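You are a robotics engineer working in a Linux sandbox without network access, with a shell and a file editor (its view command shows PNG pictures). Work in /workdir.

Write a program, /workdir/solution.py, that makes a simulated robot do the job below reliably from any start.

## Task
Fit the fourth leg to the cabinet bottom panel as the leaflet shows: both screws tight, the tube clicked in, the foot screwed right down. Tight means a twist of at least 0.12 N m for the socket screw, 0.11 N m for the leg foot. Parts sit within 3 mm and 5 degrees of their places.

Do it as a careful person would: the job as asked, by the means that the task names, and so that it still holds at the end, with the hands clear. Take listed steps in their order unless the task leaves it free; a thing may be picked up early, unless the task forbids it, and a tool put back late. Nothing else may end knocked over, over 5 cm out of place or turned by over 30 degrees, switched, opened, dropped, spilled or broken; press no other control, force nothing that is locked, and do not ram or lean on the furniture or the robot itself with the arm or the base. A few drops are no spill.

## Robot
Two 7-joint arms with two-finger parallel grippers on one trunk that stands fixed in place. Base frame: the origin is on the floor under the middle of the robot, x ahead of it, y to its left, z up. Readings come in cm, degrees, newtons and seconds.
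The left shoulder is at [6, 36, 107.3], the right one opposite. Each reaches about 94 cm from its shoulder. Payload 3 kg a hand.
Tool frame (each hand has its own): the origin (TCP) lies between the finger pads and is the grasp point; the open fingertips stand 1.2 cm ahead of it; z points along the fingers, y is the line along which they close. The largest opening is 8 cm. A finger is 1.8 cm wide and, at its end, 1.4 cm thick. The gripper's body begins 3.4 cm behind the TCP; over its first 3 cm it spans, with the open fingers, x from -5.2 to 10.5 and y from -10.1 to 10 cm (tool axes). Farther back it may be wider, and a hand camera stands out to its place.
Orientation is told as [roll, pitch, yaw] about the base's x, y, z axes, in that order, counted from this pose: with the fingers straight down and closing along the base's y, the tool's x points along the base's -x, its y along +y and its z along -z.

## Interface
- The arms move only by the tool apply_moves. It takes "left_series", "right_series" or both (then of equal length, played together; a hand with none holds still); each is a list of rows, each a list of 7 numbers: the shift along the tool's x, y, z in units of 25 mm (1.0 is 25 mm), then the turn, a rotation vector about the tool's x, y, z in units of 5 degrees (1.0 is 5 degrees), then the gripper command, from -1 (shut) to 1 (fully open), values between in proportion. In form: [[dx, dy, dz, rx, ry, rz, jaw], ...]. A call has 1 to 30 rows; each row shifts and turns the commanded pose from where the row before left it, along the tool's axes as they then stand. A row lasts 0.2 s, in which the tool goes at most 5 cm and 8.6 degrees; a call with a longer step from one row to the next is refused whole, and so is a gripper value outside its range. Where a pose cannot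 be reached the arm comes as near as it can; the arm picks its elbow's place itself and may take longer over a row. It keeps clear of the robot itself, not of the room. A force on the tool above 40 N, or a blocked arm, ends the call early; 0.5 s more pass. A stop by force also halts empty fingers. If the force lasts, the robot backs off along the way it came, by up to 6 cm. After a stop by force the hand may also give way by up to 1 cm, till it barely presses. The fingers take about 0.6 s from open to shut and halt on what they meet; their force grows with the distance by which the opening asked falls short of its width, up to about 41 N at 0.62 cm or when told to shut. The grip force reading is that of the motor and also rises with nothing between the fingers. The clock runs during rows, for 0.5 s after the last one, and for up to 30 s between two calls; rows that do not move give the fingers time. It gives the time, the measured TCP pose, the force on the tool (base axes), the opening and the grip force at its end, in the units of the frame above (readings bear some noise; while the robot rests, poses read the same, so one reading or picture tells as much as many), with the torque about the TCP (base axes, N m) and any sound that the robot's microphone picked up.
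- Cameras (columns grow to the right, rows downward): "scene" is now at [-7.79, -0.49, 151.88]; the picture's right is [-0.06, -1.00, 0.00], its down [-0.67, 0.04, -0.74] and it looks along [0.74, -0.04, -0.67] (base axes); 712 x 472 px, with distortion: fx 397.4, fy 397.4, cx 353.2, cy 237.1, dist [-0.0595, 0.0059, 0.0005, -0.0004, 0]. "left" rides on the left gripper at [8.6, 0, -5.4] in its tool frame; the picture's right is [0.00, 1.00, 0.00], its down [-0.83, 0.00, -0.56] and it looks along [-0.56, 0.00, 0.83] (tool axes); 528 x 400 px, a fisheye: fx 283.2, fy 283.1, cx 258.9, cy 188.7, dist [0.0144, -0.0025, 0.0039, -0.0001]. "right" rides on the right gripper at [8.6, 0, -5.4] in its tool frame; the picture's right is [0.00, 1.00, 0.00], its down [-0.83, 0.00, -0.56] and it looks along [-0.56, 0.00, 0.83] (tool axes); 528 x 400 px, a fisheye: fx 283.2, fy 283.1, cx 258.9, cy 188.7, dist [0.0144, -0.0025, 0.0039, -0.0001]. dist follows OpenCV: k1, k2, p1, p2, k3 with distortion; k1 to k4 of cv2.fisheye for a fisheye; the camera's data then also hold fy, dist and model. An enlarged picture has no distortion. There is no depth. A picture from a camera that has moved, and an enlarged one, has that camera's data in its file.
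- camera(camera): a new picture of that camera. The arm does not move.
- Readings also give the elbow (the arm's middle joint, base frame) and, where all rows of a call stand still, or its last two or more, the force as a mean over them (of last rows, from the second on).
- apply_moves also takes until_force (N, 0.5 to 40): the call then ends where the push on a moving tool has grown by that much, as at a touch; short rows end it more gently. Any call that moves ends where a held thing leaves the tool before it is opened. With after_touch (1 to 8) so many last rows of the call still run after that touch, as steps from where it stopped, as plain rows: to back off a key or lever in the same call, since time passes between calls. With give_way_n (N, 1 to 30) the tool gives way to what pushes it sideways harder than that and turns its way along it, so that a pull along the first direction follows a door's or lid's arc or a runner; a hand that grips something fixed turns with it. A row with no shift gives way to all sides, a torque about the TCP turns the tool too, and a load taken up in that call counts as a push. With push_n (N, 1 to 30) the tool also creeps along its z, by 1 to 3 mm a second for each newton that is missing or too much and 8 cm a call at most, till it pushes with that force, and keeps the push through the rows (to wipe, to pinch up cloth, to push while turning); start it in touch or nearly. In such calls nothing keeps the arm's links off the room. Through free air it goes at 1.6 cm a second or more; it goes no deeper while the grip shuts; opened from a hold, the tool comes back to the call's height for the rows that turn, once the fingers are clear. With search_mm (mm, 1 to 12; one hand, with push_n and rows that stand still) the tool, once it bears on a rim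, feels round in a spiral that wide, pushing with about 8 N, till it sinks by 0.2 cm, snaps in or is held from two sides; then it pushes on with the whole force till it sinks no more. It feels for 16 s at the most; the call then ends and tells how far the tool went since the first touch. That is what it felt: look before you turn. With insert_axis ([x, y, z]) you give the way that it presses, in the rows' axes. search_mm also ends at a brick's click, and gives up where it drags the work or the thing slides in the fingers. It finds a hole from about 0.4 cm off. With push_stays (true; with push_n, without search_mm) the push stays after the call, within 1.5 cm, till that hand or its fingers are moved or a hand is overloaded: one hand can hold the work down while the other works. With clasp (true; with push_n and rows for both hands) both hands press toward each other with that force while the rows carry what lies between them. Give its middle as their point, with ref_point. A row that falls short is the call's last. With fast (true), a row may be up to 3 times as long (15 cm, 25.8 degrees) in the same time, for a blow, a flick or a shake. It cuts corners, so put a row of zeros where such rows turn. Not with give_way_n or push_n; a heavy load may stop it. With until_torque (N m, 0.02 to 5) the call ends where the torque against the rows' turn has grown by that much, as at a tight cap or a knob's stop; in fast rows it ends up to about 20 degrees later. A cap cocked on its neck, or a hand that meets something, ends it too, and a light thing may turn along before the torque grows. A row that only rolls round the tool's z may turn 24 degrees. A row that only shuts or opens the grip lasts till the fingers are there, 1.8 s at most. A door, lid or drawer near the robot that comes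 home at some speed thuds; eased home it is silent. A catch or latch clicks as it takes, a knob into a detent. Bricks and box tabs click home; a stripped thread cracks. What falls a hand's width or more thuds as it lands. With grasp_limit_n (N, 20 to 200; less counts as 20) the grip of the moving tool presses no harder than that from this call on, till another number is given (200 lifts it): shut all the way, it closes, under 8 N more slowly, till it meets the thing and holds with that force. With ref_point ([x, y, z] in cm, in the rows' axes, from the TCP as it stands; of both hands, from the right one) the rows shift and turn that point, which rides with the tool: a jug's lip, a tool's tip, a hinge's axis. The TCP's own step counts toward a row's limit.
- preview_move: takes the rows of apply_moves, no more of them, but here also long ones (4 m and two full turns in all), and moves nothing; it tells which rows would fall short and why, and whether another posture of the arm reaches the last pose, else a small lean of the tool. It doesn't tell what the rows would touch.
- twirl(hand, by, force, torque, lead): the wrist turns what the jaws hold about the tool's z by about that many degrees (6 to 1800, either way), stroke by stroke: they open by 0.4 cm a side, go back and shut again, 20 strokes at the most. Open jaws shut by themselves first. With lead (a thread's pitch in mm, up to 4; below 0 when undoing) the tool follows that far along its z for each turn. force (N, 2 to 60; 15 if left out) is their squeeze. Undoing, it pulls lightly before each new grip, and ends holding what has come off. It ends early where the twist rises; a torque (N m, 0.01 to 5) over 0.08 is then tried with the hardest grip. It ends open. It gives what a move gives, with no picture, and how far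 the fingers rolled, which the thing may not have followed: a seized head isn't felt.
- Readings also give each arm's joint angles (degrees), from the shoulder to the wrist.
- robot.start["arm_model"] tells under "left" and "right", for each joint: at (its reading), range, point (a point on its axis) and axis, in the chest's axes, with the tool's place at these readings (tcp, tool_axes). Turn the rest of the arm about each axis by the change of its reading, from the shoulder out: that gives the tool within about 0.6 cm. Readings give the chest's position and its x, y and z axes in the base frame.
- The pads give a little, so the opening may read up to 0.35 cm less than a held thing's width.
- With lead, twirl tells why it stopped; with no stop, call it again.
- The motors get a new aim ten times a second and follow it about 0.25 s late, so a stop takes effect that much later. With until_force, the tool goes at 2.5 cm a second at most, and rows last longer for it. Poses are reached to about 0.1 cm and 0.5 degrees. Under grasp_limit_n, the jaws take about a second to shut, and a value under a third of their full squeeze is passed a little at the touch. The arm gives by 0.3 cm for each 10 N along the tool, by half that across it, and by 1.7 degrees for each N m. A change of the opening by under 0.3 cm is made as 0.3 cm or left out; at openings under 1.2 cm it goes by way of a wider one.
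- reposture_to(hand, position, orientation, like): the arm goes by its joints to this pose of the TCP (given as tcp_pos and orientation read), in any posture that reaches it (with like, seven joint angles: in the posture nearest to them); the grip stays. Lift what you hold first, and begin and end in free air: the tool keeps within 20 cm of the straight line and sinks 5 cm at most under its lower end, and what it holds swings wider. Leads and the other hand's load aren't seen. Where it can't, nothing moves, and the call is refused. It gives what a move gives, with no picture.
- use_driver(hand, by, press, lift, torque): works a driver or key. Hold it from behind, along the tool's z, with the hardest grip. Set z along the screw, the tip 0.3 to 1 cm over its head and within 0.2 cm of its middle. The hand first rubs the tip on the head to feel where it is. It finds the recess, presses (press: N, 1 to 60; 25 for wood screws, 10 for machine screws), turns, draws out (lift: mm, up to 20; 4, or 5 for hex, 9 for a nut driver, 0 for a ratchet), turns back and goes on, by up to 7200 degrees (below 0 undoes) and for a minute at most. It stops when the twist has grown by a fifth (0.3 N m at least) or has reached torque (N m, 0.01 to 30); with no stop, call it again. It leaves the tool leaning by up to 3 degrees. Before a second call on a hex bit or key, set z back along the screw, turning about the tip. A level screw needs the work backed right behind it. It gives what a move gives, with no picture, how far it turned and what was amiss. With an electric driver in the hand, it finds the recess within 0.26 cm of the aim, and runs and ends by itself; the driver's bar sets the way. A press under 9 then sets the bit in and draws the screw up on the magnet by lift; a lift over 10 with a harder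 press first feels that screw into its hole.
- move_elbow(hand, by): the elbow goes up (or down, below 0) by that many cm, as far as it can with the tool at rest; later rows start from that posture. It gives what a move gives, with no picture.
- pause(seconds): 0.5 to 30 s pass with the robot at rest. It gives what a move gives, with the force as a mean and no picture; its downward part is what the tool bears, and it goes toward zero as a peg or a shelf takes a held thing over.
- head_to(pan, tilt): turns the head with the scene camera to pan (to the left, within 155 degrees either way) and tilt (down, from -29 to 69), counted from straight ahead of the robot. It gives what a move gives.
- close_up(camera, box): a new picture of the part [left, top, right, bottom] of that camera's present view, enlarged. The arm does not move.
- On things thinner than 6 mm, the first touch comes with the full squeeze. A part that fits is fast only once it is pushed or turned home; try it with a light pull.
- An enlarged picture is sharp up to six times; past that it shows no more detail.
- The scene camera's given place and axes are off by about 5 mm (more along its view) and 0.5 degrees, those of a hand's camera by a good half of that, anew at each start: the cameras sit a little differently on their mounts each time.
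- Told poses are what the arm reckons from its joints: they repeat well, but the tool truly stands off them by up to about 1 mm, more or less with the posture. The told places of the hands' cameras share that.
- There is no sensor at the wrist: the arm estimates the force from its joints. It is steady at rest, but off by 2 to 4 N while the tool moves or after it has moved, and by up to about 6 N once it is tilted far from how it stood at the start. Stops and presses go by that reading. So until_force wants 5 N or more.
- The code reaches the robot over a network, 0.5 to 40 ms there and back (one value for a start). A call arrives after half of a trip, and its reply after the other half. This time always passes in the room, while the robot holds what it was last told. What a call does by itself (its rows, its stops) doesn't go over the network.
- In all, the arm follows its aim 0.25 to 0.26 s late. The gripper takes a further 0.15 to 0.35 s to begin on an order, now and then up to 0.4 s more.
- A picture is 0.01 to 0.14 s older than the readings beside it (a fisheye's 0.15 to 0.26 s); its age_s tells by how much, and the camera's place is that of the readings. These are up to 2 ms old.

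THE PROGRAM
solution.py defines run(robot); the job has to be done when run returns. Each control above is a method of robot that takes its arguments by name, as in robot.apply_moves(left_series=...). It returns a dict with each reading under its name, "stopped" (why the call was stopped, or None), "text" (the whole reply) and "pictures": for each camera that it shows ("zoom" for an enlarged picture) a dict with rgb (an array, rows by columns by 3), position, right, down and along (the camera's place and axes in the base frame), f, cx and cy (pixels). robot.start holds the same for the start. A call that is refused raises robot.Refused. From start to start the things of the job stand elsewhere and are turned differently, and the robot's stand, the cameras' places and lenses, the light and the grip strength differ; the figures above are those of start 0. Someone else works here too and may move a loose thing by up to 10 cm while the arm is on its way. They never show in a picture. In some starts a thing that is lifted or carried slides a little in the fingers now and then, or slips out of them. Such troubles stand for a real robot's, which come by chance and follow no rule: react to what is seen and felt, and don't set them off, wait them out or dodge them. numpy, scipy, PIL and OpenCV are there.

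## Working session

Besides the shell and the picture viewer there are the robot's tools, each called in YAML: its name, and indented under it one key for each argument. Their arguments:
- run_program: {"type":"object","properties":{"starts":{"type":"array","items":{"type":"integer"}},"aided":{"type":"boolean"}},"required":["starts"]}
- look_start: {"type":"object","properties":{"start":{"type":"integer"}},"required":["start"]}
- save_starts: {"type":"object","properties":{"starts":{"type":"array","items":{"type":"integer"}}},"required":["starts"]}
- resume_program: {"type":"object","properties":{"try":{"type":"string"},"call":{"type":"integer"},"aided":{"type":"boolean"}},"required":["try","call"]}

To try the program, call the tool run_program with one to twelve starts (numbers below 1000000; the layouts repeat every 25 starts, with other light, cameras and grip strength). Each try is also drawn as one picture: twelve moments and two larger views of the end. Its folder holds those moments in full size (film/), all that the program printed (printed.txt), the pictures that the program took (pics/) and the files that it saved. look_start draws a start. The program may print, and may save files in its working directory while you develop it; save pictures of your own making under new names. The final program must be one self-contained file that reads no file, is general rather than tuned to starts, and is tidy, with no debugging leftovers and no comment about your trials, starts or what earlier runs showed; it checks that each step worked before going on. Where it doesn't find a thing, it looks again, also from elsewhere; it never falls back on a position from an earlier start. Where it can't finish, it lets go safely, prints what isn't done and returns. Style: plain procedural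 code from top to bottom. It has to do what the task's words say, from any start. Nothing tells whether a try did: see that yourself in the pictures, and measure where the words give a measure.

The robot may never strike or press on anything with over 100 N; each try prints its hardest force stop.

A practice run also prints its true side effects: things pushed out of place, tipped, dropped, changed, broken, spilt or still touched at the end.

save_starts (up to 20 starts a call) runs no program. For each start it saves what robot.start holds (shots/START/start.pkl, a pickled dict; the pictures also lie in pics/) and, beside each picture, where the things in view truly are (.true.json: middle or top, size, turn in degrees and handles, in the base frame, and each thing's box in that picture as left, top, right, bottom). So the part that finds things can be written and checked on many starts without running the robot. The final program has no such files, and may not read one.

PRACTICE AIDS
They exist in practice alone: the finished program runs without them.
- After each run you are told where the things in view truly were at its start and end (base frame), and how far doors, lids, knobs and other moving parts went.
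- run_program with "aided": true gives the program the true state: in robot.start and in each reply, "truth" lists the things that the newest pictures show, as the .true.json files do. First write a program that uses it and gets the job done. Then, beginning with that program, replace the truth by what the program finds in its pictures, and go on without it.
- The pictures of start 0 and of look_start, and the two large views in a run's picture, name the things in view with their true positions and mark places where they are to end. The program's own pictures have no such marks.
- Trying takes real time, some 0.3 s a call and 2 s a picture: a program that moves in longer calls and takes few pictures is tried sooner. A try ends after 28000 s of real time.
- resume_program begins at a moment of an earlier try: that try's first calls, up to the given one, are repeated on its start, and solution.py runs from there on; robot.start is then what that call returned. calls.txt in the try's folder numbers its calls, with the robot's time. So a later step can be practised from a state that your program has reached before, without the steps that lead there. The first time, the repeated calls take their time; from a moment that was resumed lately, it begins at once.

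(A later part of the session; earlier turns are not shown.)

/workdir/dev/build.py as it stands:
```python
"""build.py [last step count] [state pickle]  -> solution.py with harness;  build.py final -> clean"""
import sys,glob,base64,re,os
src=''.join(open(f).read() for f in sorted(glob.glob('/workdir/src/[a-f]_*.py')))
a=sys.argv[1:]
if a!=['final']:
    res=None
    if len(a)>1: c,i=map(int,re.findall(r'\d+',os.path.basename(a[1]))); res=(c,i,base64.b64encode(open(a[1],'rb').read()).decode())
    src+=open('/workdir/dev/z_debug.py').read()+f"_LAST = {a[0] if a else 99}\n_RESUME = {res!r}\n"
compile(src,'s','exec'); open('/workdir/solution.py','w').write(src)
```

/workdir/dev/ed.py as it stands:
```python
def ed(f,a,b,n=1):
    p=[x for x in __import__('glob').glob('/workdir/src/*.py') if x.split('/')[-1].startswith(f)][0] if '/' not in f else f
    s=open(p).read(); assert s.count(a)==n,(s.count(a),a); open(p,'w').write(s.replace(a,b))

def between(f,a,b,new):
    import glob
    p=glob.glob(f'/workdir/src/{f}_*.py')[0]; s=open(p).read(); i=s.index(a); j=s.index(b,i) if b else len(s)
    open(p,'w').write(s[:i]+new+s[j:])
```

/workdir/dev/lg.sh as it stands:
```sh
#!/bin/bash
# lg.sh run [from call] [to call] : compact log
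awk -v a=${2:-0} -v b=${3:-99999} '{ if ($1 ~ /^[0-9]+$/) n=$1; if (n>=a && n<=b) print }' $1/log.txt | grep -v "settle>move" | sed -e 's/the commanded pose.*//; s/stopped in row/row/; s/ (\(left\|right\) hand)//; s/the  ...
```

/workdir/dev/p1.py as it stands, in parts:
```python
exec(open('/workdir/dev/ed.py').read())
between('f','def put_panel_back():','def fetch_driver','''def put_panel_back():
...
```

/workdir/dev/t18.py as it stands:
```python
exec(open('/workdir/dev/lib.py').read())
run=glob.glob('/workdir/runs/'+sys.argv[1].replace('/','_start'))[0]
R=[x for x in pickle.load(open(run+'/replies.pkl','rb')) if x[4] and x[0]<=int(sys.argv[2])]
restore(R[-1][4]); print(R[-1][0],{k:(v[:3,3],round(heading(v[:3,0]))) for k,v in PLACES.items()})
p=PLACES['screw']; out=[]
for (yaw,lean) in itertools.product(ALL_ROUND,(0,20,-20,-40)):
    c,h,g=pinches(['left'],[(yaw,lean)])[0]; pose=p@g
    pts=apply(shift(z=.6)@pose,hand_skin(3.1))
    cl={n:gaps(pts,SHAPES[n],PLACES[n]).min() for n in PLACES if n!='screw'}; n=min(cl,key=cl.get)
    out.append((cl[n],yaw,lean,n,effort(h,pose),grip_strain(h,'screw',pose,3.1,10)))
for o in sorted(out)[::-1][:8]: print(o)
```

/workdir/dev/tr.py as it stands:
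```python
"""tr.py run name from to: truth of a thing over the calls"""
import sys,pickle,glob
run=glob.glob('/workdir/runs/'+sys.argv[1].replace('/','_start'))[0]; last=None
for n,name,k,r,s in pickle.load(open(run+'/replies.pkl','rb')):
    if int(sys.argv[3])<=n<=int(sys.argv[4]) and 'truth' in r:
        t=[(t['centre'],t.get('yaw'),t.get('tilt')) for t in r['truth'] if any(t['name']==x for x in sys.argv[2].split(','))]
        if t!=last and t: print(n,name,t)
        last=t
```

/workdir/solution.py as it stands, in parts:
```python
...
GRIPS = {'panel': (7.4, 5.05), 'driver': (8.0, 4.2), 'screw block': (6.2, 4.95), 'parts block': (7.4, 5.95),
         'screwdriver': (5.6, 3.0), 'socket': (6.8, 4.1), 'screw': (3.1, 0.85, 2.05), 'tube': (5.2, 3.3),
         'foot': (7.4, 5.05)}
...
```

View /workdir/my/a.png

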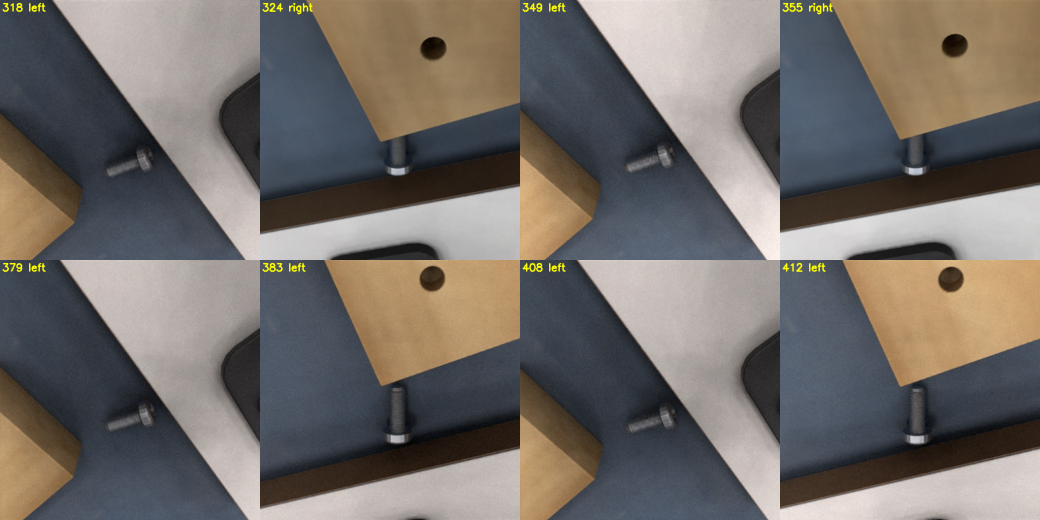

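```bash
cd /workdir && python3 - <<'E'
exec(open('/workdir/dev/ed.py').read())
ed('e', "'screw': (3.1, 0.85, 2.05)", "'screw': (3.1, 0.95, 0.65, 2.05)")
E
python3 dev/build.py 7 && echo "_DROPS.update(screw=2); _DROP_P[0]=0.7; _DROP_ROWS[0]=14" >> solution.py
```

```text
(no output)
```

run_program:
  starts: [131,132,134,135,136,137]
  aided: true

```text
start 131: the program ran to its end; ended at 296 s after 223 calls; force stops 0; side effects: lg screw1 is still touched; picture: runs/040_start131/film.png
truly, at the start (base frame, cm): cabinet bottom panel middle [82.6, 27.8, 80.1], turned -93.0 degrees; leg socket middle [67.7, -5.8, 77.8], turned -86.0 degrees; socket screw middle [78.1, 0.7, 77.2], turned 78.0 degrees; socket screw middle [77.1, -4.2, 77.2], turned 78.0 degrees; leg tube middle [81.3, -19.5, 75.7], turned -110.0 degrees; leg foot middle [60.0, -18.1, 76.0], turned -94.0 degrees; leg parts block middle [68.1, -11.8, 75.5], turned -86.0 degrees; electric cross screwdriver middle [89.4, -9.0, 89.9], turned -90.0 degrees; way bar (green end pushed in: it drives in; red: o middle [88.9, -9.0, 84.8], slid to 0.5 (shut -0.5, open 0.5); screw block middle [77.6, -1.7, 75.5], turned -102.0 degrees; electric cross screwdriver shaft middle [89.5, -9.0, 79.5], turned to 0.0 degrees (shut 0.0, open 360.0); cross screwdriver middle [60.8, 42.8, 75.5], turned -101.0 degrees; tool block middle [89.5, -9.0, 77.5], turned -90.0 degrees
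truly, at the end (base frame, cm): cabinet bottom panel middle [82.6, 27.8, 80.1], turned -93.0 degrees; leg socket middle [73.1, 16.3, 76.7], turned -93.0 degrees; socket screw middle [82.7, 30.6, 76.9], turned 90.0 degrees; socket screw middle [40.3, 56.0, 102.9], turned 148.0 degrees; leg tube middle [81.3, -19.5, 75.7], turned -110.0 degrees; leg foot middle [60.0, -18.1, 76.0], turned -94.0 degrees; cross screwdriver middle [60.8, 42.8, 75.5], turned -101.0 degrees
truly, parts that move: way bar (green end pushed in: it drives in; red: o slides from -5 (shut) to 5 (open) mm: 5 at the start, 5 to 5 on the way, 5 at the end; electric cross screwdriver shaft turns from 0 (shut) to 360 (open) degrees: 0 at the start, 0 to 0 on the way, 0 at the end
[81] Trouble: the screw slipped out of the left hand
[106] Trouble: the screw slipped out of the left hand
[196] Trouble: the screw does not go in
[200] Trouble: the left hand cannot take the screw to its place
[201] Trouble: the left hand cannot take the screw to its place
[202] Trouble: the left hand cannot take the screw to its place
[203] Trouble: the left hand cannot take the screw to its place
[203] Trouble: the left hand cannot take the screw to its place
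[204] Trouble: the left hand cannot take the screw to its place
[205] Trouble: the left hand cannot take the screw to its place
[206] Trouble: the left hand cannot take the screw to its place
[223] Not done: stand the screws in their holes; drive the screws

start 132: the program ran to its end; ended at 380 s after 300 calls; force stops 0; side effects: lg rack power is still touched; picture: runs/040_start132/film.png
truly, at the start (base frame, cm): cabinet bottom panel middle [83.2, 34.4, 80.1], turned -94.0 degrees; leg socket middle [64.3, 2.2, 77.8], turned -75.0 degrees; socket screw middle [80.8, 6.7, 77.2], turned 66.0 degrees; socket screw middle [78.8, 2.1, 77.2], turned 66.0 degrees; leg tube middle [80.6, -8.1, 75.7], turned -63.0 degrees; leg foot middle [65.7, -18.0, 75.8], turned 180.0 degrees; leg parts block middle [65.8, -3.6, 75.5], turned -75.0 degrees; electric cross screwdriver middle [89.4, -4.0, 89.9], turned -90.0 degrees; way bar (green end pushed in: it drives in; red: o middle [88.9, -4.0, 84.8], slid to 0.5 (shut -0.5, open 0.5); electric cross screwdriver shaft middle [89.5, -4.0, 79.5], turned to 0.0 degrees (shut 0.0, open 360.0); screw block middle [79.8, 4.4, 75.5], turned -114.0 degrees; tool block middle [89.5, -4.0, 77.5], turned -90.0 degrees; cross screwdriver middle [62.2, 43.6, 75.5], turned -81.0 degrees
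truly, at the end (base frame, cm): cabinet bottom panel middle [83.2, 34.4, 80.1], turned -94.0 degrees; leg socket middle [73.5, 23.1, 76.7], turned -94.0 degrees; leg tube middle [80.6, -8.1, 75.7], turned -63.0 degrees; leg foot middle [65.7, -18.0, 75.8], turned 180.0 degrees; electric cross screwdriver middle [40.1, 54.8, 99.4], turned -20.0 degrees; way bar (green end pushed in: it drives in; red: o middle [40.0, 54.5, 94.4], slid to 0.5 (shut -0.5, open 0.5); electric cross screwdriver shaft middle [40.3, 55.2, 89.1], turned to -4307.7 degrees (shut 0.0, open 360.0); cross screwdriver middle [62.2, 43.6, 75.5], turned -81.0 degrees
truly, parts that move: way bar (green end pushed in: it drives in; red: o slides from -5 (shut) to 5 (open) mm: 5 at the start, 5 to 5 on the way, 5 at the end; electric cross screwdriver shaft turns from 0 (shut) to 360 (open) degrees: 0 at the start, -4307.7 to 0 on the way, -4307.7 at the end
[81] Trouble: the screw slipped out of the left hand
[104] Trouble: the screw slipped out of the left hand
[300] The leg is fitted.

start 134: the program ran to its end; ended at 360 s after 286 calls; force stops 0; side effects: none; picture: runs/040_start134/film.png
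truly, at the start (base frame, cm): cabinet bottom panel middle [82.6, 17.6, 80.1], turned 82.0 degrees; leg socket middle [72.5, -11.8, 77.8], turned -100.0 degrees; socket screw middle [81.1, -7.4, 77.2], turned 87.0 degrees; socket screw middle [80.8, -12.4, 77.2], turned 87.0 degrees; leg tube middle [77.9, -22.0, 75.7], turned -53.0 degrees; leg foot middle [60.4, -17.6, 76.0], turned 50.0 degrees; cross screwdriver middle [60.9, 28.4, 75.5], turned -98.0 degrees; leg parts block middle [71.4, -17.7, 75.5], turned -100.0 degrees
truly, at the end (base frame, cm): cabinet bottom panel middle [70.4, 29.9, 80.1], turned 83.0 degrees; leg socket middle [80.9, 40.7, 76.7], turned -98.0 degrees; socket screw middle [80.9, -4.9, 77.4], turned 88.0 degrees; socket screw middle [58.8, 57.9, 74.4], turned 166.0 degrees; leg tube middle [77.9, -22.0, 75.7], turned -53.0 degrees; leg foot middle [60.4, -17.6, 76.0], turned 50.0 degrees
truly, parts that move: way bar (green end pushed in: it drives in; red: o slides from -5 (shut) to 5 (open) mm: 5 at the start, 5 to 5 on the way, 5 at the end; electric cross screwdriver shaft turns from 0 (shut) to 360 (open) degrees: 0 at the start, 0 to 0 on the way, 0 at the end
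[23] Trouble: the screwdriver slipped out of the left hand
[152] Trouble: the screw slipped out of the left hand
[175] Trouble: the screw slipped out of the left hand
[255] Trouble: the screw does not go in
[259] Trouble: the left hand cannot take the screw to its place
[260] Trouble: the left hand cannot take the screw to its place
[261] Trouble: the left hand cannot take the screw to its place
[262] Trouble: the left hand cannot take the screw to its place
[286] Not done: stand the screws in their holes; drive the screws

start 135: the program ran to its end; ended at 385 s after 305 calls; force stops 0; side effects: lg rack power is still touched; picture: runs/040_start135/film.png
truly, at the start (base frame, cm): cabinet bottom panel middle [84.1, 32.5, 80.1], turned -88.0 degrees; leg socket middle [67.9, -5.1, 77.8], turned -95.0 degrees; socket screw middle [78.2, 0.7, 77.2], turned 82.0 degrees; socket screw middle [77.5, -4.3, 77.2], turned 82.0 degrees; leg tube middle [81.2, -27.5, 75.7], turned -17.0 degrees; leg foot middle [72.3, -15.9, 75.8], turned -34.0 degrees; leg parts block middle [67.4, -11.1, 75.5], turned -95.0 degrees; cross screwdriver middle [60.6, 26.7, 75.5], turned -87.0 degrees; electric cross screwdriver middle [89.4, -9.0, 89.9], turned -90.0 degrees; way bar (green end pushed in: it drives in; red: o middle [88.9, -9.0, 84.8], slid to 0.5 (shut -0.5, open 0.5); screw block middle [77.8, -1.8, 75.5], turned -98.0 degrees; electric cross screwdriver shaft middle [89.5, -9.0, 79.5], turned to 0.0 degrees (shut 0.0, open 360.0); tool block middle [89.5, -9.0, 77.5], turned -90.0 degrees
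truly, at the end (base frame, cm): cabinet bottom panel middle [84.1, 32.5, 80.1], turned -88.0 degrees; leg socket middle [75.5, 20.3, 76.7], turned -88.0 degrees; socket screw middle [75.6, 17.0, 75.7], turned 127.0 degrees; leg tube middle [81.2, -27.5, 75.7], turned -17.0 degrees; leg foot middle [72.3, -15.9, 75.8], turned -34.0 degrees; electric cross screwdriver middle [39.9, 54.9, 99.5], turned -20.0 degrees; way bar (green end pushed in: it drives in; red: o middle [39.8, 54.6, 94.4], slid to 0.5 (shut -0.5, open 0.5); electric cross screwdriver shaft middle [40.0, 55.2, 89.1], turned to -4322.4 degrees (shut 0.0, open 360.0); cross screwdriver middle [60.6, 26.7, 75.5], turned -87.0 degrees
truly, parts that move: way bar (green end pushed in: it drives in; red: o slides from -5 (shut) to 5 (open) mm: 5 at the start, 5 to 5 on the way, 5 at the end; electric cross screwdriver shaft turns from 0 (shut) to 360 (open) degrees: 0 at the start, -4322.4 to 0 on the way, -4322.4 at the end
[81] Trouble: the screw slipped out of the left hand
[100] Trouble: the screw slipped out of the left hand
[305] The leg is fitted.

start 136: the program ran to its end; ended at 367 s after 258 calls; force stops 0; side effects: lg rack power is still touched; picture: runs/040_start136/film.png
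truly, at the start (base frame, cm): cabinet bottom panel middle [82.2, 23.6, 80.1], turned -85.0 degrees; leg socket middle [68.2, -12.5, 77.8], turned -102.0 degrees; socket screw middle [79.9, -6.5, 77.2], turned 72.0 degrees; socket screw middle [78.4, -11.3, 77.2], turned 72.0 degrees; leg tube middle [83.0, -27.2, 75.7], turned -94.0 degrees; leg foot middle [71.6, -29.4, 75.8], turned -23.0 degrees; cross screwdriver middle [61.6, 26.5, 75.5], turned -95.0 degrees; leg parts block middle [67.0, -18.4, 75.5], turned -102.0 degrees; electric cross screwdriver middle [89.4, -14.0, 89.9], turned -90.0 degrees; way bar (green end pushed in: it drives in; red: o middle [88.9, -14.0, 84.8], slid to 0.5 (shut -0.5, open 0.5); screw block middle [79.1, -8.9, 75.5], turned -108.0 degrees; tool block middle [89.5, -14.0, 77.5], turned -90.0 degrees
truly, at the end (base frame, cm): cabinet bottom panel middle [82.2, 23.8, 80.1], turned -85.0 degrees; leg socket middle [74.3, 11.1, 76.7], turned -85.0 degrees; socket screw middle [74.6, 7.8, 75.7], turned 153.0 degrees; socket screw middle [74.0, 14.3, 75.7], turned -156.0 degrees; leg tube middle [83.0, -27.2, 75.7], turned -94.0 degrees; leg foot middle [71.6, -29.4, 75.8], turned -23.0 degrees; electric cross screwdriver middle [40.0, 54.9, 99.6], turned -20.0 degrees; way bar (green end pushed in: it drives in; red: o middle [39.9, 54.5, 94.5], slid to 0.5 (shut -0.5, open 0.5); electric cross screwdriver shaft middle [40.1, 55.0, 89.2], turned to -4299.0 degrees (shut 0.0, open 360.0)
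truly, parts that move: way bar (green end pushed in: it drives in; red: o slides from -5 (shut) to 5 (open) mm: 5 at the start, 5 to 5 on the way, 5 at the end; electric cross screwdriver shaft turns from 0 (shut) to 360 (open) degrees: 0 at the start, -4299 to 0 on the way, -4299 at the end
[125] Trouble: the screw slipped out of the left hand
[258] The leg is fitted.

start 137: the program ran to its end; ended at 336 s after 252 calls; force stops 0; side effects: none; picture: runs/040_start137/film.png
truly, at the start (base frame, cm): cabinet bottom panel middle [83.4, 22.9, 80.1], turned -99.0 degrees; leg socket middle [64.2, -12.7, 77.8], turned -102.0 degrees; socket screw middle [78.2, -3.7, 77.2], turned 77.0 degrees; socket screw middle [77.0, -8.5, 77.2], turned 77.0 degrees; leg tube middle [79.5, -18.9, 75.7], turned 38.0 degrees; leg foot middle [75.4, -27.3, 76.0], turned -168.0 degrees; cross screwdriver middle [60.8, 31.8, 75.5], turned -80.0 degrees; leg parts block middle [62.9, -18.6, 75.5], turned -102.0 degrees; electric cross screwdriver middle [89.4, -14.0, 89.9], turned -90.0 degrees; screw block middle [77.6, -6.1, 75.5], turned -103.0 degrees; way bar (green end pushed in: it drives in; red: o middle [88.9, -14.0, 84.8], slid to 0.5 (shut -0.5, open 0.5)
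truly, at the end (base frame, cm): cabinet bottom panel middle [83.4, 22.8, 80.1], turned -99.0 degrees; leg socket middle [72.8, 12.3, 76.7], turned -98.0 degrees; socket screw middle [80.7, 24.1, 76.3], turned 24.0 degrees; socket screw middle [63.8, 4.3, 74.4], turned -36.0 degrees; leg tube middle [79.5, -18.9, 75.7], turned 38.0 degrees; leg foot middle [75.4, -27.3, 76.0], turned -168.0 degrees; cross screwdriver middle [60.8, 31.8, 75.5], turned -80.0 degrees
truly, parts that move: way bar (green end pushed in: it drives in; red: o slides from -5 (shut) to 5 (open) mm: 5 at the start, 5 to 5 on the way, 5 at the end; electric cross screwdriver shaft turns from 0 (shut) to 360 (open) degrees: 0 at the start, 0 to 0 on the way, 0 at the end
[51] Trouble: the socket slipped out of the left hand
[52] Trouble: stopped in row 1 (left hand): the held thing left the tool; the commanded pose is now the measured one
[83] Trouble: the pegs of the socket did not go in
[135] Trouble: the screw slipped out of the left hand
[160] Trouble: the screw slipped out of the left hand
[184] Trouble: no hand can move the screw
[200] Trouble: no hand can move the screw
[216] Trouble: no hand can move the screw
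[233] Trouble: no hand can move the screw
[252] Not done: stand the screws in their holes; drive the screws
```

```bash
cd /workdir && W=200 dev/lg.sh runs/040_start131 135 200 | grep  "grip\|# spot 0.[3-9]\|#!\|# load\|lower_into\|sight_stand" | cut -c1-150; python3 dev/tr.py 040/131 "socket screw,screw block" 160 200 | cut -c1-200 | head -20
```

```text
 # spot 0.47 [67.22 6.44 74.24] -10 screw err [ 0.34 -0.34 0.02] tilt 80.0/80 yaw -86.9 [([82.7, 30.6, 76.9], 0), ([67.9, 6.6, 74.4], 80)]
140 t164 take>grip>move R [68.94 6.12 75.9 ] [ 0 0 -10] F[1 0 2] w3.08 j[ 6 -7 51 47]
141 t166 take>grip>move R [68.96 6.13 75.41] [ 0 0 -10] F[ 0 -2 2] w3.08 j[ 6 -7 51 47]
142 t168 take>grip>set_opening R [68.95 6.12 75.41] [ 0 0 -10] F[0 0 1] w0.99 j[ 6 -7 50 47]
 # spot 0.46 [58.93 14.54 74.24] 95 screw err [ 0.04 -0.03 0.02] tilt 80.0/80 yaw -86.7 [([82.7, 30.6, 76.9], 0), ([58.8, 15.6, 74.4], 80)]
158 t190 take>grip>move L [58.7 16.59 75.89] [ 0 -22 -85] F[0 0 2] w3.09 j[ 32 5 12 -82]
159 t192 take>grip>move L [58.85 16.4 75.46] [ 0 -22 -85] F[-2 1 1] w3.09 j[ 32 5 12 -82] |stopped: row 7: TOUCH; 
160 t194 take>grip>set_opening L [58.82 16.41 75.46] [ 0 -22 -84] F[-2 -1 1] w0.97 j[ 32 5 12 -81]
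 # load [-1.34 0.3 1.68] [ 0.85 -0.09 -0.51] screw err [ 0.22 -0.04 0.12] tilt 59.5/58 yaw 73.0
167 t203 sight_stand>go_to_any>travel L [60.11 -4.46 85.93] [ 0 0 -90] F[-1 0 1] w0.97 j[ 21 -18 48 -42]
169 t204 stand_fallen_screw>sight_stand>look close_up
171 t206 lower_into>go_over>travel L [59.88 0.92 80.83] [ -9 58 -114] F[-2 0 -1] w0.97 j[ 3 -48 92 -44]
174 t209 stand_fallen_screw>lower_into>move L [59.82 0.89 79.03] [ -10 58 -115] F[-2 2 0] w0.97 j[ 3 -48 91 -44] |stopped: row 5: TOUCH; 
175 t210 stand_fallen_screw>lower_into>move L [59.83 0.86 79.4 ] [ -10 58 -115] F[-1 2 -2] w0.97 j[ 3 -48 92 -44]
179 t214 stand_fallen_screw>lower_into>move L [59.89 0.85 79.03] [ -11 59 -115] F[1 2 0] w0.97 j[ 3 -48 92 -44] |stopped: row 5: TOUCH; 
180 t214 stand_fallen_screw>lower_into>move L [59.88 0.86 79.32] [ -10 59 -115] F[ 0 2 -2] w0.97 j[ 3 -48 92 -44]
182 t217 stand_fallen_screw>lower_into>move L [59.87 0.9 79.03] [ -10 59 -114] F[0 2 0] w0.97 j[ 3 -48 92 -44] |stopped: row 5: TOUCH; 
183 t217 stand_fallen_screw>lower_into>move L [59.84 0.92 79.28] [ -10 59 -114] F[ 0 2 -1] w0.97 j[ 3 -48 92 -44]
185 t220 stand_fallen_screw>lower_into>move L [59.97 0.89 79.02] [ -10 58 -114] F[0 1 0] w0.97 j[ 3 -48 91 -44] |stopped: row 5: TOUCH; 
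186 t220 stand_fallen_screw>lower_into>move L [59.94 0.88 79.35] [ -10 58 -114] F[ 0 2 -1] w0.97 j[ 3 -48 92 -44]
188 t223 stand_fallen_screw>lower_into>move L [59.8 0.96 79.04] [ -10 59 -114] F[0 3 0] w0.97 j[ 3 -48 91 -43] |stopped: row 5: TOUCH; 
189 t223 stand_fallen_screw>lower_into>move L [59.79 0.95 79.33] [ -10 59 -114] F[ 0 2 -1] w0.97 j[ 3 -48 92 -43]
191 t226 stand_fallen_screw>lower_into>move L [59.97 1.05 79.04] [ -10 59 -114] F[ 0 1 -1] w0.97 j[ 3 -48 91 -44] |stopped: row 5: TOUCH; 
192 t226 stand_fallen_screw>lower_into>move L [59.94 1.05 79.28] [ -10 59 -114] F[-1 0 -2] w0.97 j[ 3 -48 91 -44]
195 t230 stand_fallen_screw>lower_into>move L [59.88 0.77 79.02] [ -10 59 -114] F[0 2 0] w0.97 j[ 3 -48 92 -44] |stopped: row 6: TOUCH; 
196 t230 stand_fallen_screw>lower_into>move L [59.89 0.79 79.33] [ -10 59 -114] F[ 0 0 -2] w0.97 j[ 3 -48 92 -44]
 #! Trouble: the screw does not go in
 #! Trouble: the left hand cannot take the screw to its place
160 apply_moves [([82.7, 30.6, 76.9], 90.0, 0), ([58.9, 15.6, 74.4], -178.0, 80), ([60.7, 4.0, 75.5], -102.0, 0)]
161 apply_moves [([82.7, 30.6, 76.9], 90.0, 0), ([58.9, 15.6, 78.4], -177.0, 80), ([60.7, 4.0, 75.5], -102.0, 0)]
162 preview_move [([82.7, 30.6, 76.9], 90.0, 0), ([58.8, 15.6, 78.4], -178.0, 80), ([60.7, 4.0, 75.5], -102.0, 0)]
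163 apply_moves [([82.7, 30.6, 76.9], 90.0, 0), ([82.5, 30.0, 78.5], 172.0, 58), ([60.7, 4.0, 75.5], -102.0, 0)]
167 apply_moves [([82.7, 30.6, 76.9], 90.0, 0), ([60.1, -4.8, 84.6], 172.0, 58), ([60.7, 4.0, 75.5], -102.0, 0)]
168 pause [([82.7, 30.6, 76.9], 90.0, 0), ([60.1, -4.8, 84.7], 172.0, 58), ([60.7, 4.0, 75.5], -102.0, 0)]
171 apply_moves [([82.7, 30.6, 76.9], 90.0, 0), ([60.0, 1.8, 79.9], 150.0, 6), ([60.7, 4.0, 75.5], -102.0, 0)]
172 apply_moves [([82.7, 30.6, 76.9], 90.0, 0), ([60.1, 1.9, 78.4], 150.0, 6), ([60.7, 4.0, 75.5], -102.0, 0)]
173 apply_moves [([82.7, 30.6, 76.9], 90.0, 0), ([60.0, 1.7, 78.3], 150.0, 6), ([60.7, 4.0, 75.5], -102.0, 0)]
174 apply_moves [([82.7, 30.6, 76.9], 90.0, 0), ([60.0, 1.8, 78.1], 150.0, 6), ([60.7, 4.0, 75.5], -102.0, 0)]
175 apply_moves [([82.7, 30.6, 76.9], 90.0, 0), ([60.0, 1.8, 78.4], 150.0, 6), ([60.7, 4.0, 75.5], -102.0, 0)]
176 apply_moves [([82.7, 30.6, 76.9], 90.0, 0), ([60.0, 1.9, 78.3], 150.0, 6), ([60.7, 4.0, 75.5], -102.0, 0)]
177 apply_moves [([82.7, 30.6, 76.9], 90.0, 0), ([60.1, 1.9, 78.5], 150.0, 6), ([60.7, 4.0, 75.5], -102.0, 0)]
178 apply_moves [([82.7, 30.6, 76.9], 90.0, 0), ([60.1, 1.8, 78.3], 150.0, 6), ([60.7, 4.0, 75.5], -102.0, 0)]
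179 apply_moves [([82.7, 30.6, 76.9], 90.0, 0), ([60.0, 1.8, 78.0], 150.0, 6), ([60.7, 4.0, 75.5], -102.0, 0)]
180 apply_moves [([82.7, 30.6, 76.9], 90.0, 0), ([60.0, 1.8, 78.3], 149.0, 6), ([60.7, 4.0, 75.5], -102.0, 0)]
181 apply_moves [([82.7, 30.6, 76.9], 90.0, 0), ([60.0, 1.8, 78.3], 150.0, 6), ([60.7, 4.0, 75.5], -102.0, 0)]
182 apply_moves [([82.7, 30.6, 76.9], 90.0, 0), ([60.0, 1.8, 78.1], 150.0, 6), ([60.7, 4.0, 75.5], -102.0, 0)]
183 apply_moves [([82.7, 30.6, 76.9], 90.0, 0), ([60.0, 1.8, 78.3], 150.0, 6), ([60.7, 4.0, 75.5], -102.0, 0)]
184 apply_moves [([82.7, 30.6, 76.9], 90.0, 0), ([60.1, 1.8, 78.4], 150.0, 6), ([60.7, 4.0, 75.5], -102.0, 0)]
```

```bash
cd /workdir && W=200 dev/lg.sh runs/040_start134 195 259 | grep  "grip\|# spot 0.[3-9]\|#!\|# load\|lower_into\|sight_stand" | cut -c1-150; python3 dev/tr.py 040/134 "socket screw,screw block" 200 259 | cut -c1-200 | head -12; python3 dev/t18.py 040/137 184 | cut -c1-600
```

```text
 # spot 0.63 [79.8 2.83 74.24] -9 screw err [-0.08 -0.03 0.02] tilt 80.0/80 yaw 56.1 [([72.8, 4.8, 77.4], 79), ([80.9, 2.7, 74.4], 80)]
 # spot 0.52 [79.79 2.83 74.24] -9 screw err [-0.09 -0.02 0.02] tilt 80.0/80 yaw 56.4 [([72.8, 4.8, 77.4], 79), ([80.9, 2.7, 74.4], 80)]
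203 t246 take>grip>move L [81.18 2.59 75.85] [ 0 20 -174] F[2 1 2] w3.1 j[ 16 -38 40 -128]
204 t248 take>grip>move L [81.43 2.56 75.47] [ 0 20 -174] F[1 0 2] w3.1 j[ 16 -38 41 -129]
205 t250 take>grip>set_opening L [81.42 2.53 75.48] [ 0 20 -174] F[1 1 1] w0.99 j[ 16 -38 41 -129]
 # spot 0.50 [63.79 3.76 74.24] 1 screw err [-0.18 -0.03 0.02] tilt 80.0/80 yaw 56.8 [([72.8, 4.8, 77.4], 79), ([65.0, 3.8, 74.4], 80)]
219 t264 take>grip>move L [65.86 3.78 75.87] [ 0 -22 -179] F[0 1 1] w3.08 j[ 30 -19 73 -145]
220 t266 take>grip>move L [65.69 3.79 75.5 ] [ 0 -22 -179] F[1 1 2] w3.1 j[ 30 -19 72 -145]
221 t268 take>grip>set_opening L [65.69 3.77 75.49] [ 0 -22 -179] F[1 1 4] w0.97 j[ 30 -19 72 -145]
 # load [-1.38 0.11 1.79] [ 0.86 -0.02 -0.5 ] screw err [-0.1 -0.14 0.15] tilt 59.9/54 yaw 19.3
228 t276 sight_stand>go_to_any>travel L [65.89 -3.74 86.04] [ 0 0 -150] F[0 1 2] w0.97 j[ 26 -23 54 -104]
230 t277 stand_fallen_screw>sight_stand>look close_up
232 t279 lower_into>go_over>travel L [70.41 -1.21 80.94] [ -2 60 -148] F[1 1 1] w0.97 j[ -9 -73 52 -52]
234 t281 stand_fallen_screw>lower_into>move L [70.31 -1.17 79.21] [ -2 60 -149] F[0 0 1] w0.97 j[-10 -73 53 -51] |stopped: row 4: TOUCH; 
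235 t282 stand_fallen_screw>lower_into>move L [70.31 -1.15 79.35] [ -2 60 -149] F[0 1 0] w0.97 j[-10 -73 53 -51]
237 t284 stand_fallen_screw>lower_into>move L [70.36 -1.21 79.2 ] [ -2 60 -148] F[ 2 0 -1] w0.97 j[ -9 -73 52 -51] |stopped: row 5: TOUCH; 
238 t285 stand_fallen_screw>lower_into>move L [70.37 -1.18 79.41] [ -2 60 -148] F[ 2 0 -1] w0.97 j[ -9 -73 52 -51]
240 t287 stand_fallen_screw>lower_into>move L [70.28 -1.32 79.19] [ -2 60 -148] F[1 0 0] w0.97 j[ -9 -72 53 -51] |stopped: row 4: TOUCH; 
241 t288 stand_fallen_screw>lower_into>move L [70.3 -1.29 79.41] [ -2 60 -148] F[1 0 0] w0.97 j[ -9 -72 53 -51]
245 t291 stand_fallen_screw>lower_into>move L [70.45 -1.24 79.2 ] [ -2 60 -149] F[ 2 -1 1] w0.97 j[ -9 -73 53 -51] |stopped: row 5: TOUCH; 
246 t292 stand_fallen_screw>lower_into>move L [70.45 -1.22 79.36] [ -2 60 -149] F[2 0 0] w0.97 j[ -9 -73 53 -51]
248 t294 stand_fallen_screw>lower_into>move L [70.25 -1.14 79.19] [ -2 60 -149] F[2 0 0] w0.97 j[-10 -73 53 -51] |stopped: row 5: TOUCH; 
249 t295 stand_fallen_screw>lower_into>move L [70.26 -1.14 79.4 ] [ -2 60 -149] F[ 1 0 -1] w0.97 j[-10 -73 53 -51]
251 t297 stand_fallen_screw>lower_into>move L [70.39 -1.16 79.19] [ -1 60 -148] F[ 2 -1 0] w0.97 j[-10 -73 52 -51] |stopped: row 4: TOUCH; 
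252 t298 stand_fallen_screw>lower_into>move L [70.38 -1.15 79.4 ] [ -1 60 -148] F[2 0 0] w0.97 j[-10 -73 52 -51]
254 t300 stand_fallen_screw>lower_into>move L [70.29 -1.2 79.2 ] [ -2 60 -149] F[ 1 -1 1] w0.97 j[-10 -73 53 -51] |stopped: row 3: TOUCH; 
255 t300 stand_fallen_screw>lower_into>move L [70.27 -1.19 79.4 ] [ -2 60 -149] F[ 2 -1 0] w0.97 j[-10 -73 53 -51]
 #! Trouble: the screw does not go in
 #! Trouble: the left hand cannot take the screw to its place
200 preview_move [([72.8, 4.8, 77.4], 86.0, 79), ([80.9, 2.7, 74.4], 115.0, 80), ([71.3, 1.7, 75.5], -94.0, 0)]
206 apply_moves [([72.8, 4.8, 77.4], 86.0, 79), ([80.9, 2.7, 78.4], 115.0, 80), ([71.3, 1.7, 75.5], -94.0, 0)]
208 apply_moves [([72.8, 4.8, 77.4], 86.0, 79), ([64.9, 3.8, 76.3], 124.0, 80), ([71.3, 1.7, 75.5], -94.0, 0)]
209 apply_moves [([72.8, 4.8, 77.4], 86.0, 79), ([65.0, 3.8, 74.4], 122.0, 80), ([71.3, 1.7, 75.5], -94.0, 0)]
210 apply_moves [([72.8, 4.8, 77.4], 86.0, 79), ([65.0, 3.8, 74.4], 124.0, 80), ([71.3, 1.7, 75.5], -94.0, 0)]
222 apply_moves [([72.8, 4.8, 77.4], 86.0, 79), ([65.0, 3.8, 78.3], 129.0, 78), ([71.3, 1.7, 75.5], -94.0, 0)]
224 apply_moves [([72.8, 4.8, 77.4], 86.0, 79), ([72.3, 30.7, 78.5], -175.0, 54), ([71.3, 1.7, 75.5], -94.0, 0)]
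225 pause [([72.8, 4.8, 77.4], 86.0, 79), ([72.2, 30.7, 78.5], -175.0, 54), ([71.3, 1.7, 75.5], -94.0, 0)]
228 apply_moves [([72.8, 4.8, 77.4], 86.0, 79), ([65.7, -3.9, 84.5], -175.0, 52), ([71.3, 1.7, 75.5], -94.0, 0)]
229 pause [([72.8, 4.8, 77.4], 86.0, 79), ([65.6, -3.9, 84.4], -175.0, 53), ([71.3, 1.7, 75.5], -94.0, 0)]
232 apply_moves [([72.8, 4.8, 77.4], 86.0, 79), ([71.5, -0.5, 79.8], -164.0, 7), ([71.3, 1.7, 75.5], -94.0, 0)]
233 apply_moves [([72.8, 4.8, 77.4], 86.0, 79), ([71.3, -0.5, 78.2], -164.0, 7), ([71.3, 1.7, 75.5], -94.0, 0)]
184 {'panel': (array([83.18, 23.16, 74.  ]), -98), 'driver': (array([ 88.9 , -13.99,  74.6 ]), 171), 'tool block': (array([ 89.76, -13.88,  74.  ]), 90), 'parts block': (array([ 62.72, -18.67,  74.  ]), 76), 'screwdriver': (array([59.41, 37.64, 75.5 ]), 97), 'foot': (array([ 75.05, -27.26,  74.  ]), 12), 'tube': (array([ 79.68, -18.89,  75.7 ]), 74), 'screw block': (array([60.26,  2.05, 74.  ]), 77), 'screw': (array([64.  ,  5.06, 74.24]), -100)}Traceback (most recent call last):
  File "/workdir/dev/t18.py", line 7, in <module>
    c,h,g=pinches(['left'],[(yaw,lean)])[0]; pose=p@g
          ~~~~~~~^^^^^^^^^^^^^^^^^^^^^^^
TypeError: pinches() missing 2 required positional arguments: 'yaws' and 'leans'
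```

```bash
cd /workdir && W=200 dev/lg.sh runs/040_start137 46 100 | grep -v "close_up\|# outline\|# seen [tpsd][oacr]\(ol\|rts\|rew\|iver\)" | cut -c1-160; python3 dev/tr.py 040/137 "leg socket" 46 100 | cut -c1-100 | awk 'NR<14'; grep -h "# load \[.*screw" runs/040_start13[256]/log.txt | grep -v "\] \[ *-\?0.0" | cut -c1-140
```

```text
47 t49 show_load>go_to_any>travel L [83.21 25.39 79.84] [ 0 0 -90] F[-1 -1 0] w4.17 j[ 17 -18 60 -76]
 # load [ 0.03 -0.01 1.99] [ 0.02 0. -1. ] socket err [ 0. -0.16 0.02] tilt 1.3/0 yaw 0.1
51 t52 seat_socket>go_over>travel L [72.72 12.42 80.23] [ 0 1 -99] F[-1 -1 1] w3.16 j[ 20 -22 48 -67] |stopped: row 6: the held thing left the tool; 
 #! Trouble: the socket slipped out of the left hand
52 t53 recover>move L [72.74 12.41 80.97] [ 0 1 -99] F[-2 0 0] w0.0 j[ 20 -22 48 -67] |stopped: row 1: the held thing left the tool; 
 #! Trouble: row 1: the held thing left the tool; 
53 t54 recover>move L [72.72 12.48 85.96] [ 0 1 -99] F[-1 -1 0] w0.0 j[ 21 -20 52 -68]
55 t58 park>go>travel L [ 40.05 54.97 103.87] [ 0 0 -99] F[1 0 0] w0.0 j[ 4 2 56 -130]
58 t62 fetch>take>travel L [72.55 14.94 88.5 ] [ 0 -12 -111] F[-3 0 0] w6.82 j[ 23 -4 53 -94]
 # seen socket err [-0.06 0.39 0.98] tilt 12.5/0 yaw -0.8
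62 t65 fetch>take>travel L [73.26 15.2 88.53] [ 0 -13 -101] F[-2 -1 0] w6.82 j[ 21 -2 50 -86]
66 t69 take>grip>move L [72.82 13. 78.84] [ 0 -12 -101] F[ 0 -1 1] w6.82 j[ 19 -4 43 -85]
67 t71 take>grip>set_opening L [72.82 13.01 78.83] [ 0 -12 -101] F[ 0 -1 1] w4.11 j[ 19 -4 43 -85]
68 t72 fetch>take>move L [72.79 13.06 82.73] [ 0 -12 -101] F[ 0 -1 -1] w4.11 j[ 20 -3 46 -84]
70 t73 sight_seat>go_to_any>travel L [71.41 7.5 86.96] [ 0 0 -105] F[-1 1 -1] w4.11 j[ 15 -13 52 -74]
 # seat [72.72 12.37 75.9 ] -98.56
 # seat [72.72 12.37 75.9 ] -98.56 
74 t77 show_load>go_to_any>travel L [83.26 25.43 79.84] [ 0 0 -90] F[ 0 -1 2] w4.11 j[ 10 -10 59 -78]
 # load [0.07 0.01 2.8 ] [-0.2 -0. -0.98] socket err [0.03 0.06 0.19] tilt 11.8/12 yaw 0.1
78 t79 seat_socket>go_over>travel L [72.76 12.83 81.16] [ 0 -12 -100] F[ 0 0 -1] w4.1 j[ 20 -5 44 -82]
81 t82 seat_socket>move L [72.88 12.79 79.73] [ 0 -12 -100] F[-2 0 -1] w4.1 j[ 20 -5 42 -82] |stopped: row 6: TOUCH; 
82 t100 seat_socket>feel_for_hole L [72.28 12.76 79.56] [ 0 -12 -102] F[-1 -3 12] w4.05 j[ 21 -6 42 -84] |the left tool went since the first touch: [-0.58, -0.0
83 t101 seat_socket>move L [72.09 12.79 81.87] [ 0 -12 -102] F[0 2 0] w4.05 j[ 22 -6 44 -84]
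 #! Trouble: the pegs of the socket did not go in
84 t102 recover>move L [72.11 12.79 86.92] [ 0 -12 -102] F[-1 -1 -2] w4.05 j[ 23 -4 48 -84]
86 t106 park>go>travel L [ 40.07 55.02 103.97] [ 0 -12 -102] F[ 0 -3 0] w4.05 j[ 6 11 66 -141]
89 t110 sight_seat>go_to_any>travel L [71.4 7.48 86.87] [ 0 0 -105] F[-2 -3 0] w4.05 j[ 23 -20 53 -70]
 # seat [72.7 12.29 75.9 ] -98.48
 # seat [72.7 12.29 75.9 ] -98.48 
93 t113 show_load>go_to_any>travel L [83.29 24.81 81.61] [ 0 0 -90] F[ 0 0 -1] w4.05 j[ 16 -17 61 -76]
 # load [ 0.14 -0.05 2.73] [-0.32 0.02 -0.95] socket err [-0.03 -0.07 -0.02] tilt 18.9/20 yaw -0.4
97 t115 seat_socket>go_over>travel L [72.92 12.99 81.01] [ 1 -19 -110] F[ 0 -2 0] w4.05 j[ 34 -11 47 -92]
99 t118 seat_socket>move L [72.99 12.94 78.61] [ 1 -19 -110] F[-2 0 2] w4.03 j[ 33 -12 45 -92] |stopped: row 10: TOUCH; 
100 t120 seat_socket>release>set_opening L [72.99 12.93 78.6 ] [ 1 -19 -110] F[-1 -1 1] w6.83 j[ 33 -12 46 -92]
46 preview_move [([71.5, 7.6, 85.8], -104.0, 0)]
47 apply_moves [([83.2, 25.6, 78.7], -90.0, 0)]
51 apply_moves [([72.8, 12.4, 76.7], -100.0, 0)]
67 apply_moves [([72.7, 12.4, 76.7], -100.0, 0)]
68 apply_moves [([72.7, 12.4, 80.7], -100.0, 0)]
70 apply_moves [([71.4, 7.3, 84.8], -104.0, 12)]
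71 pause [([71.4, 7.3, 84.8], -103.0, 12)]
74 apply_moves [([83.3, 25.2, 77.7], -89.0, 12)]
75 pause [([83.2, 25.3, 77.7], -89.0, 12)]
78 apply_moves [([72.7, 12.2, 79.0], -94.0, 1)]
79 apply_moves [([72.8, 12.3, 77.6], -94.0, 1)]
80 apply_moves [([72.7, 12.2, 77.7], -94.0, 1)]
81 apply_moves [([72.8, 12.2, 77.6], -94.0, 1)]
  # load [-0.    0.02  2.48] [-0.   -0.01 -1.  ] screw err [-0.05 -0.01 -0.01] tilt 0.6/1 yaw 0.8
  # load [0.97 0.26 2.23] [-0.7  -0.09 -0.71] screw err [-0.05  0.03  0.01] tilt 45.1/41 yaw -62.9
  # load [-0.   -0.02  2.46] [-0.  0. -1.] screw err [-0.03 -0.    0.04] tilt 0.2/0 yaw 5.8
  # load [-0.02  0.07  2.49] [ 0.   -0.02 -1.  ] screw err [-0.01  0.04 -0.01] tilt 1.0/2 yaw 0.1
  # load [-1.32 -0.17  1.7 ] [ 0.85  0.04 -0.53] screw err [-0.13 -0.1   0.13] tilt 58.1/58 yaw -11.8
  # load [-0.    0.04  2.51] [ 0. -0. -1.] screw err [ 0.07 -0.02 -0.06] tilt 0.1/0 yaw -0.1
```

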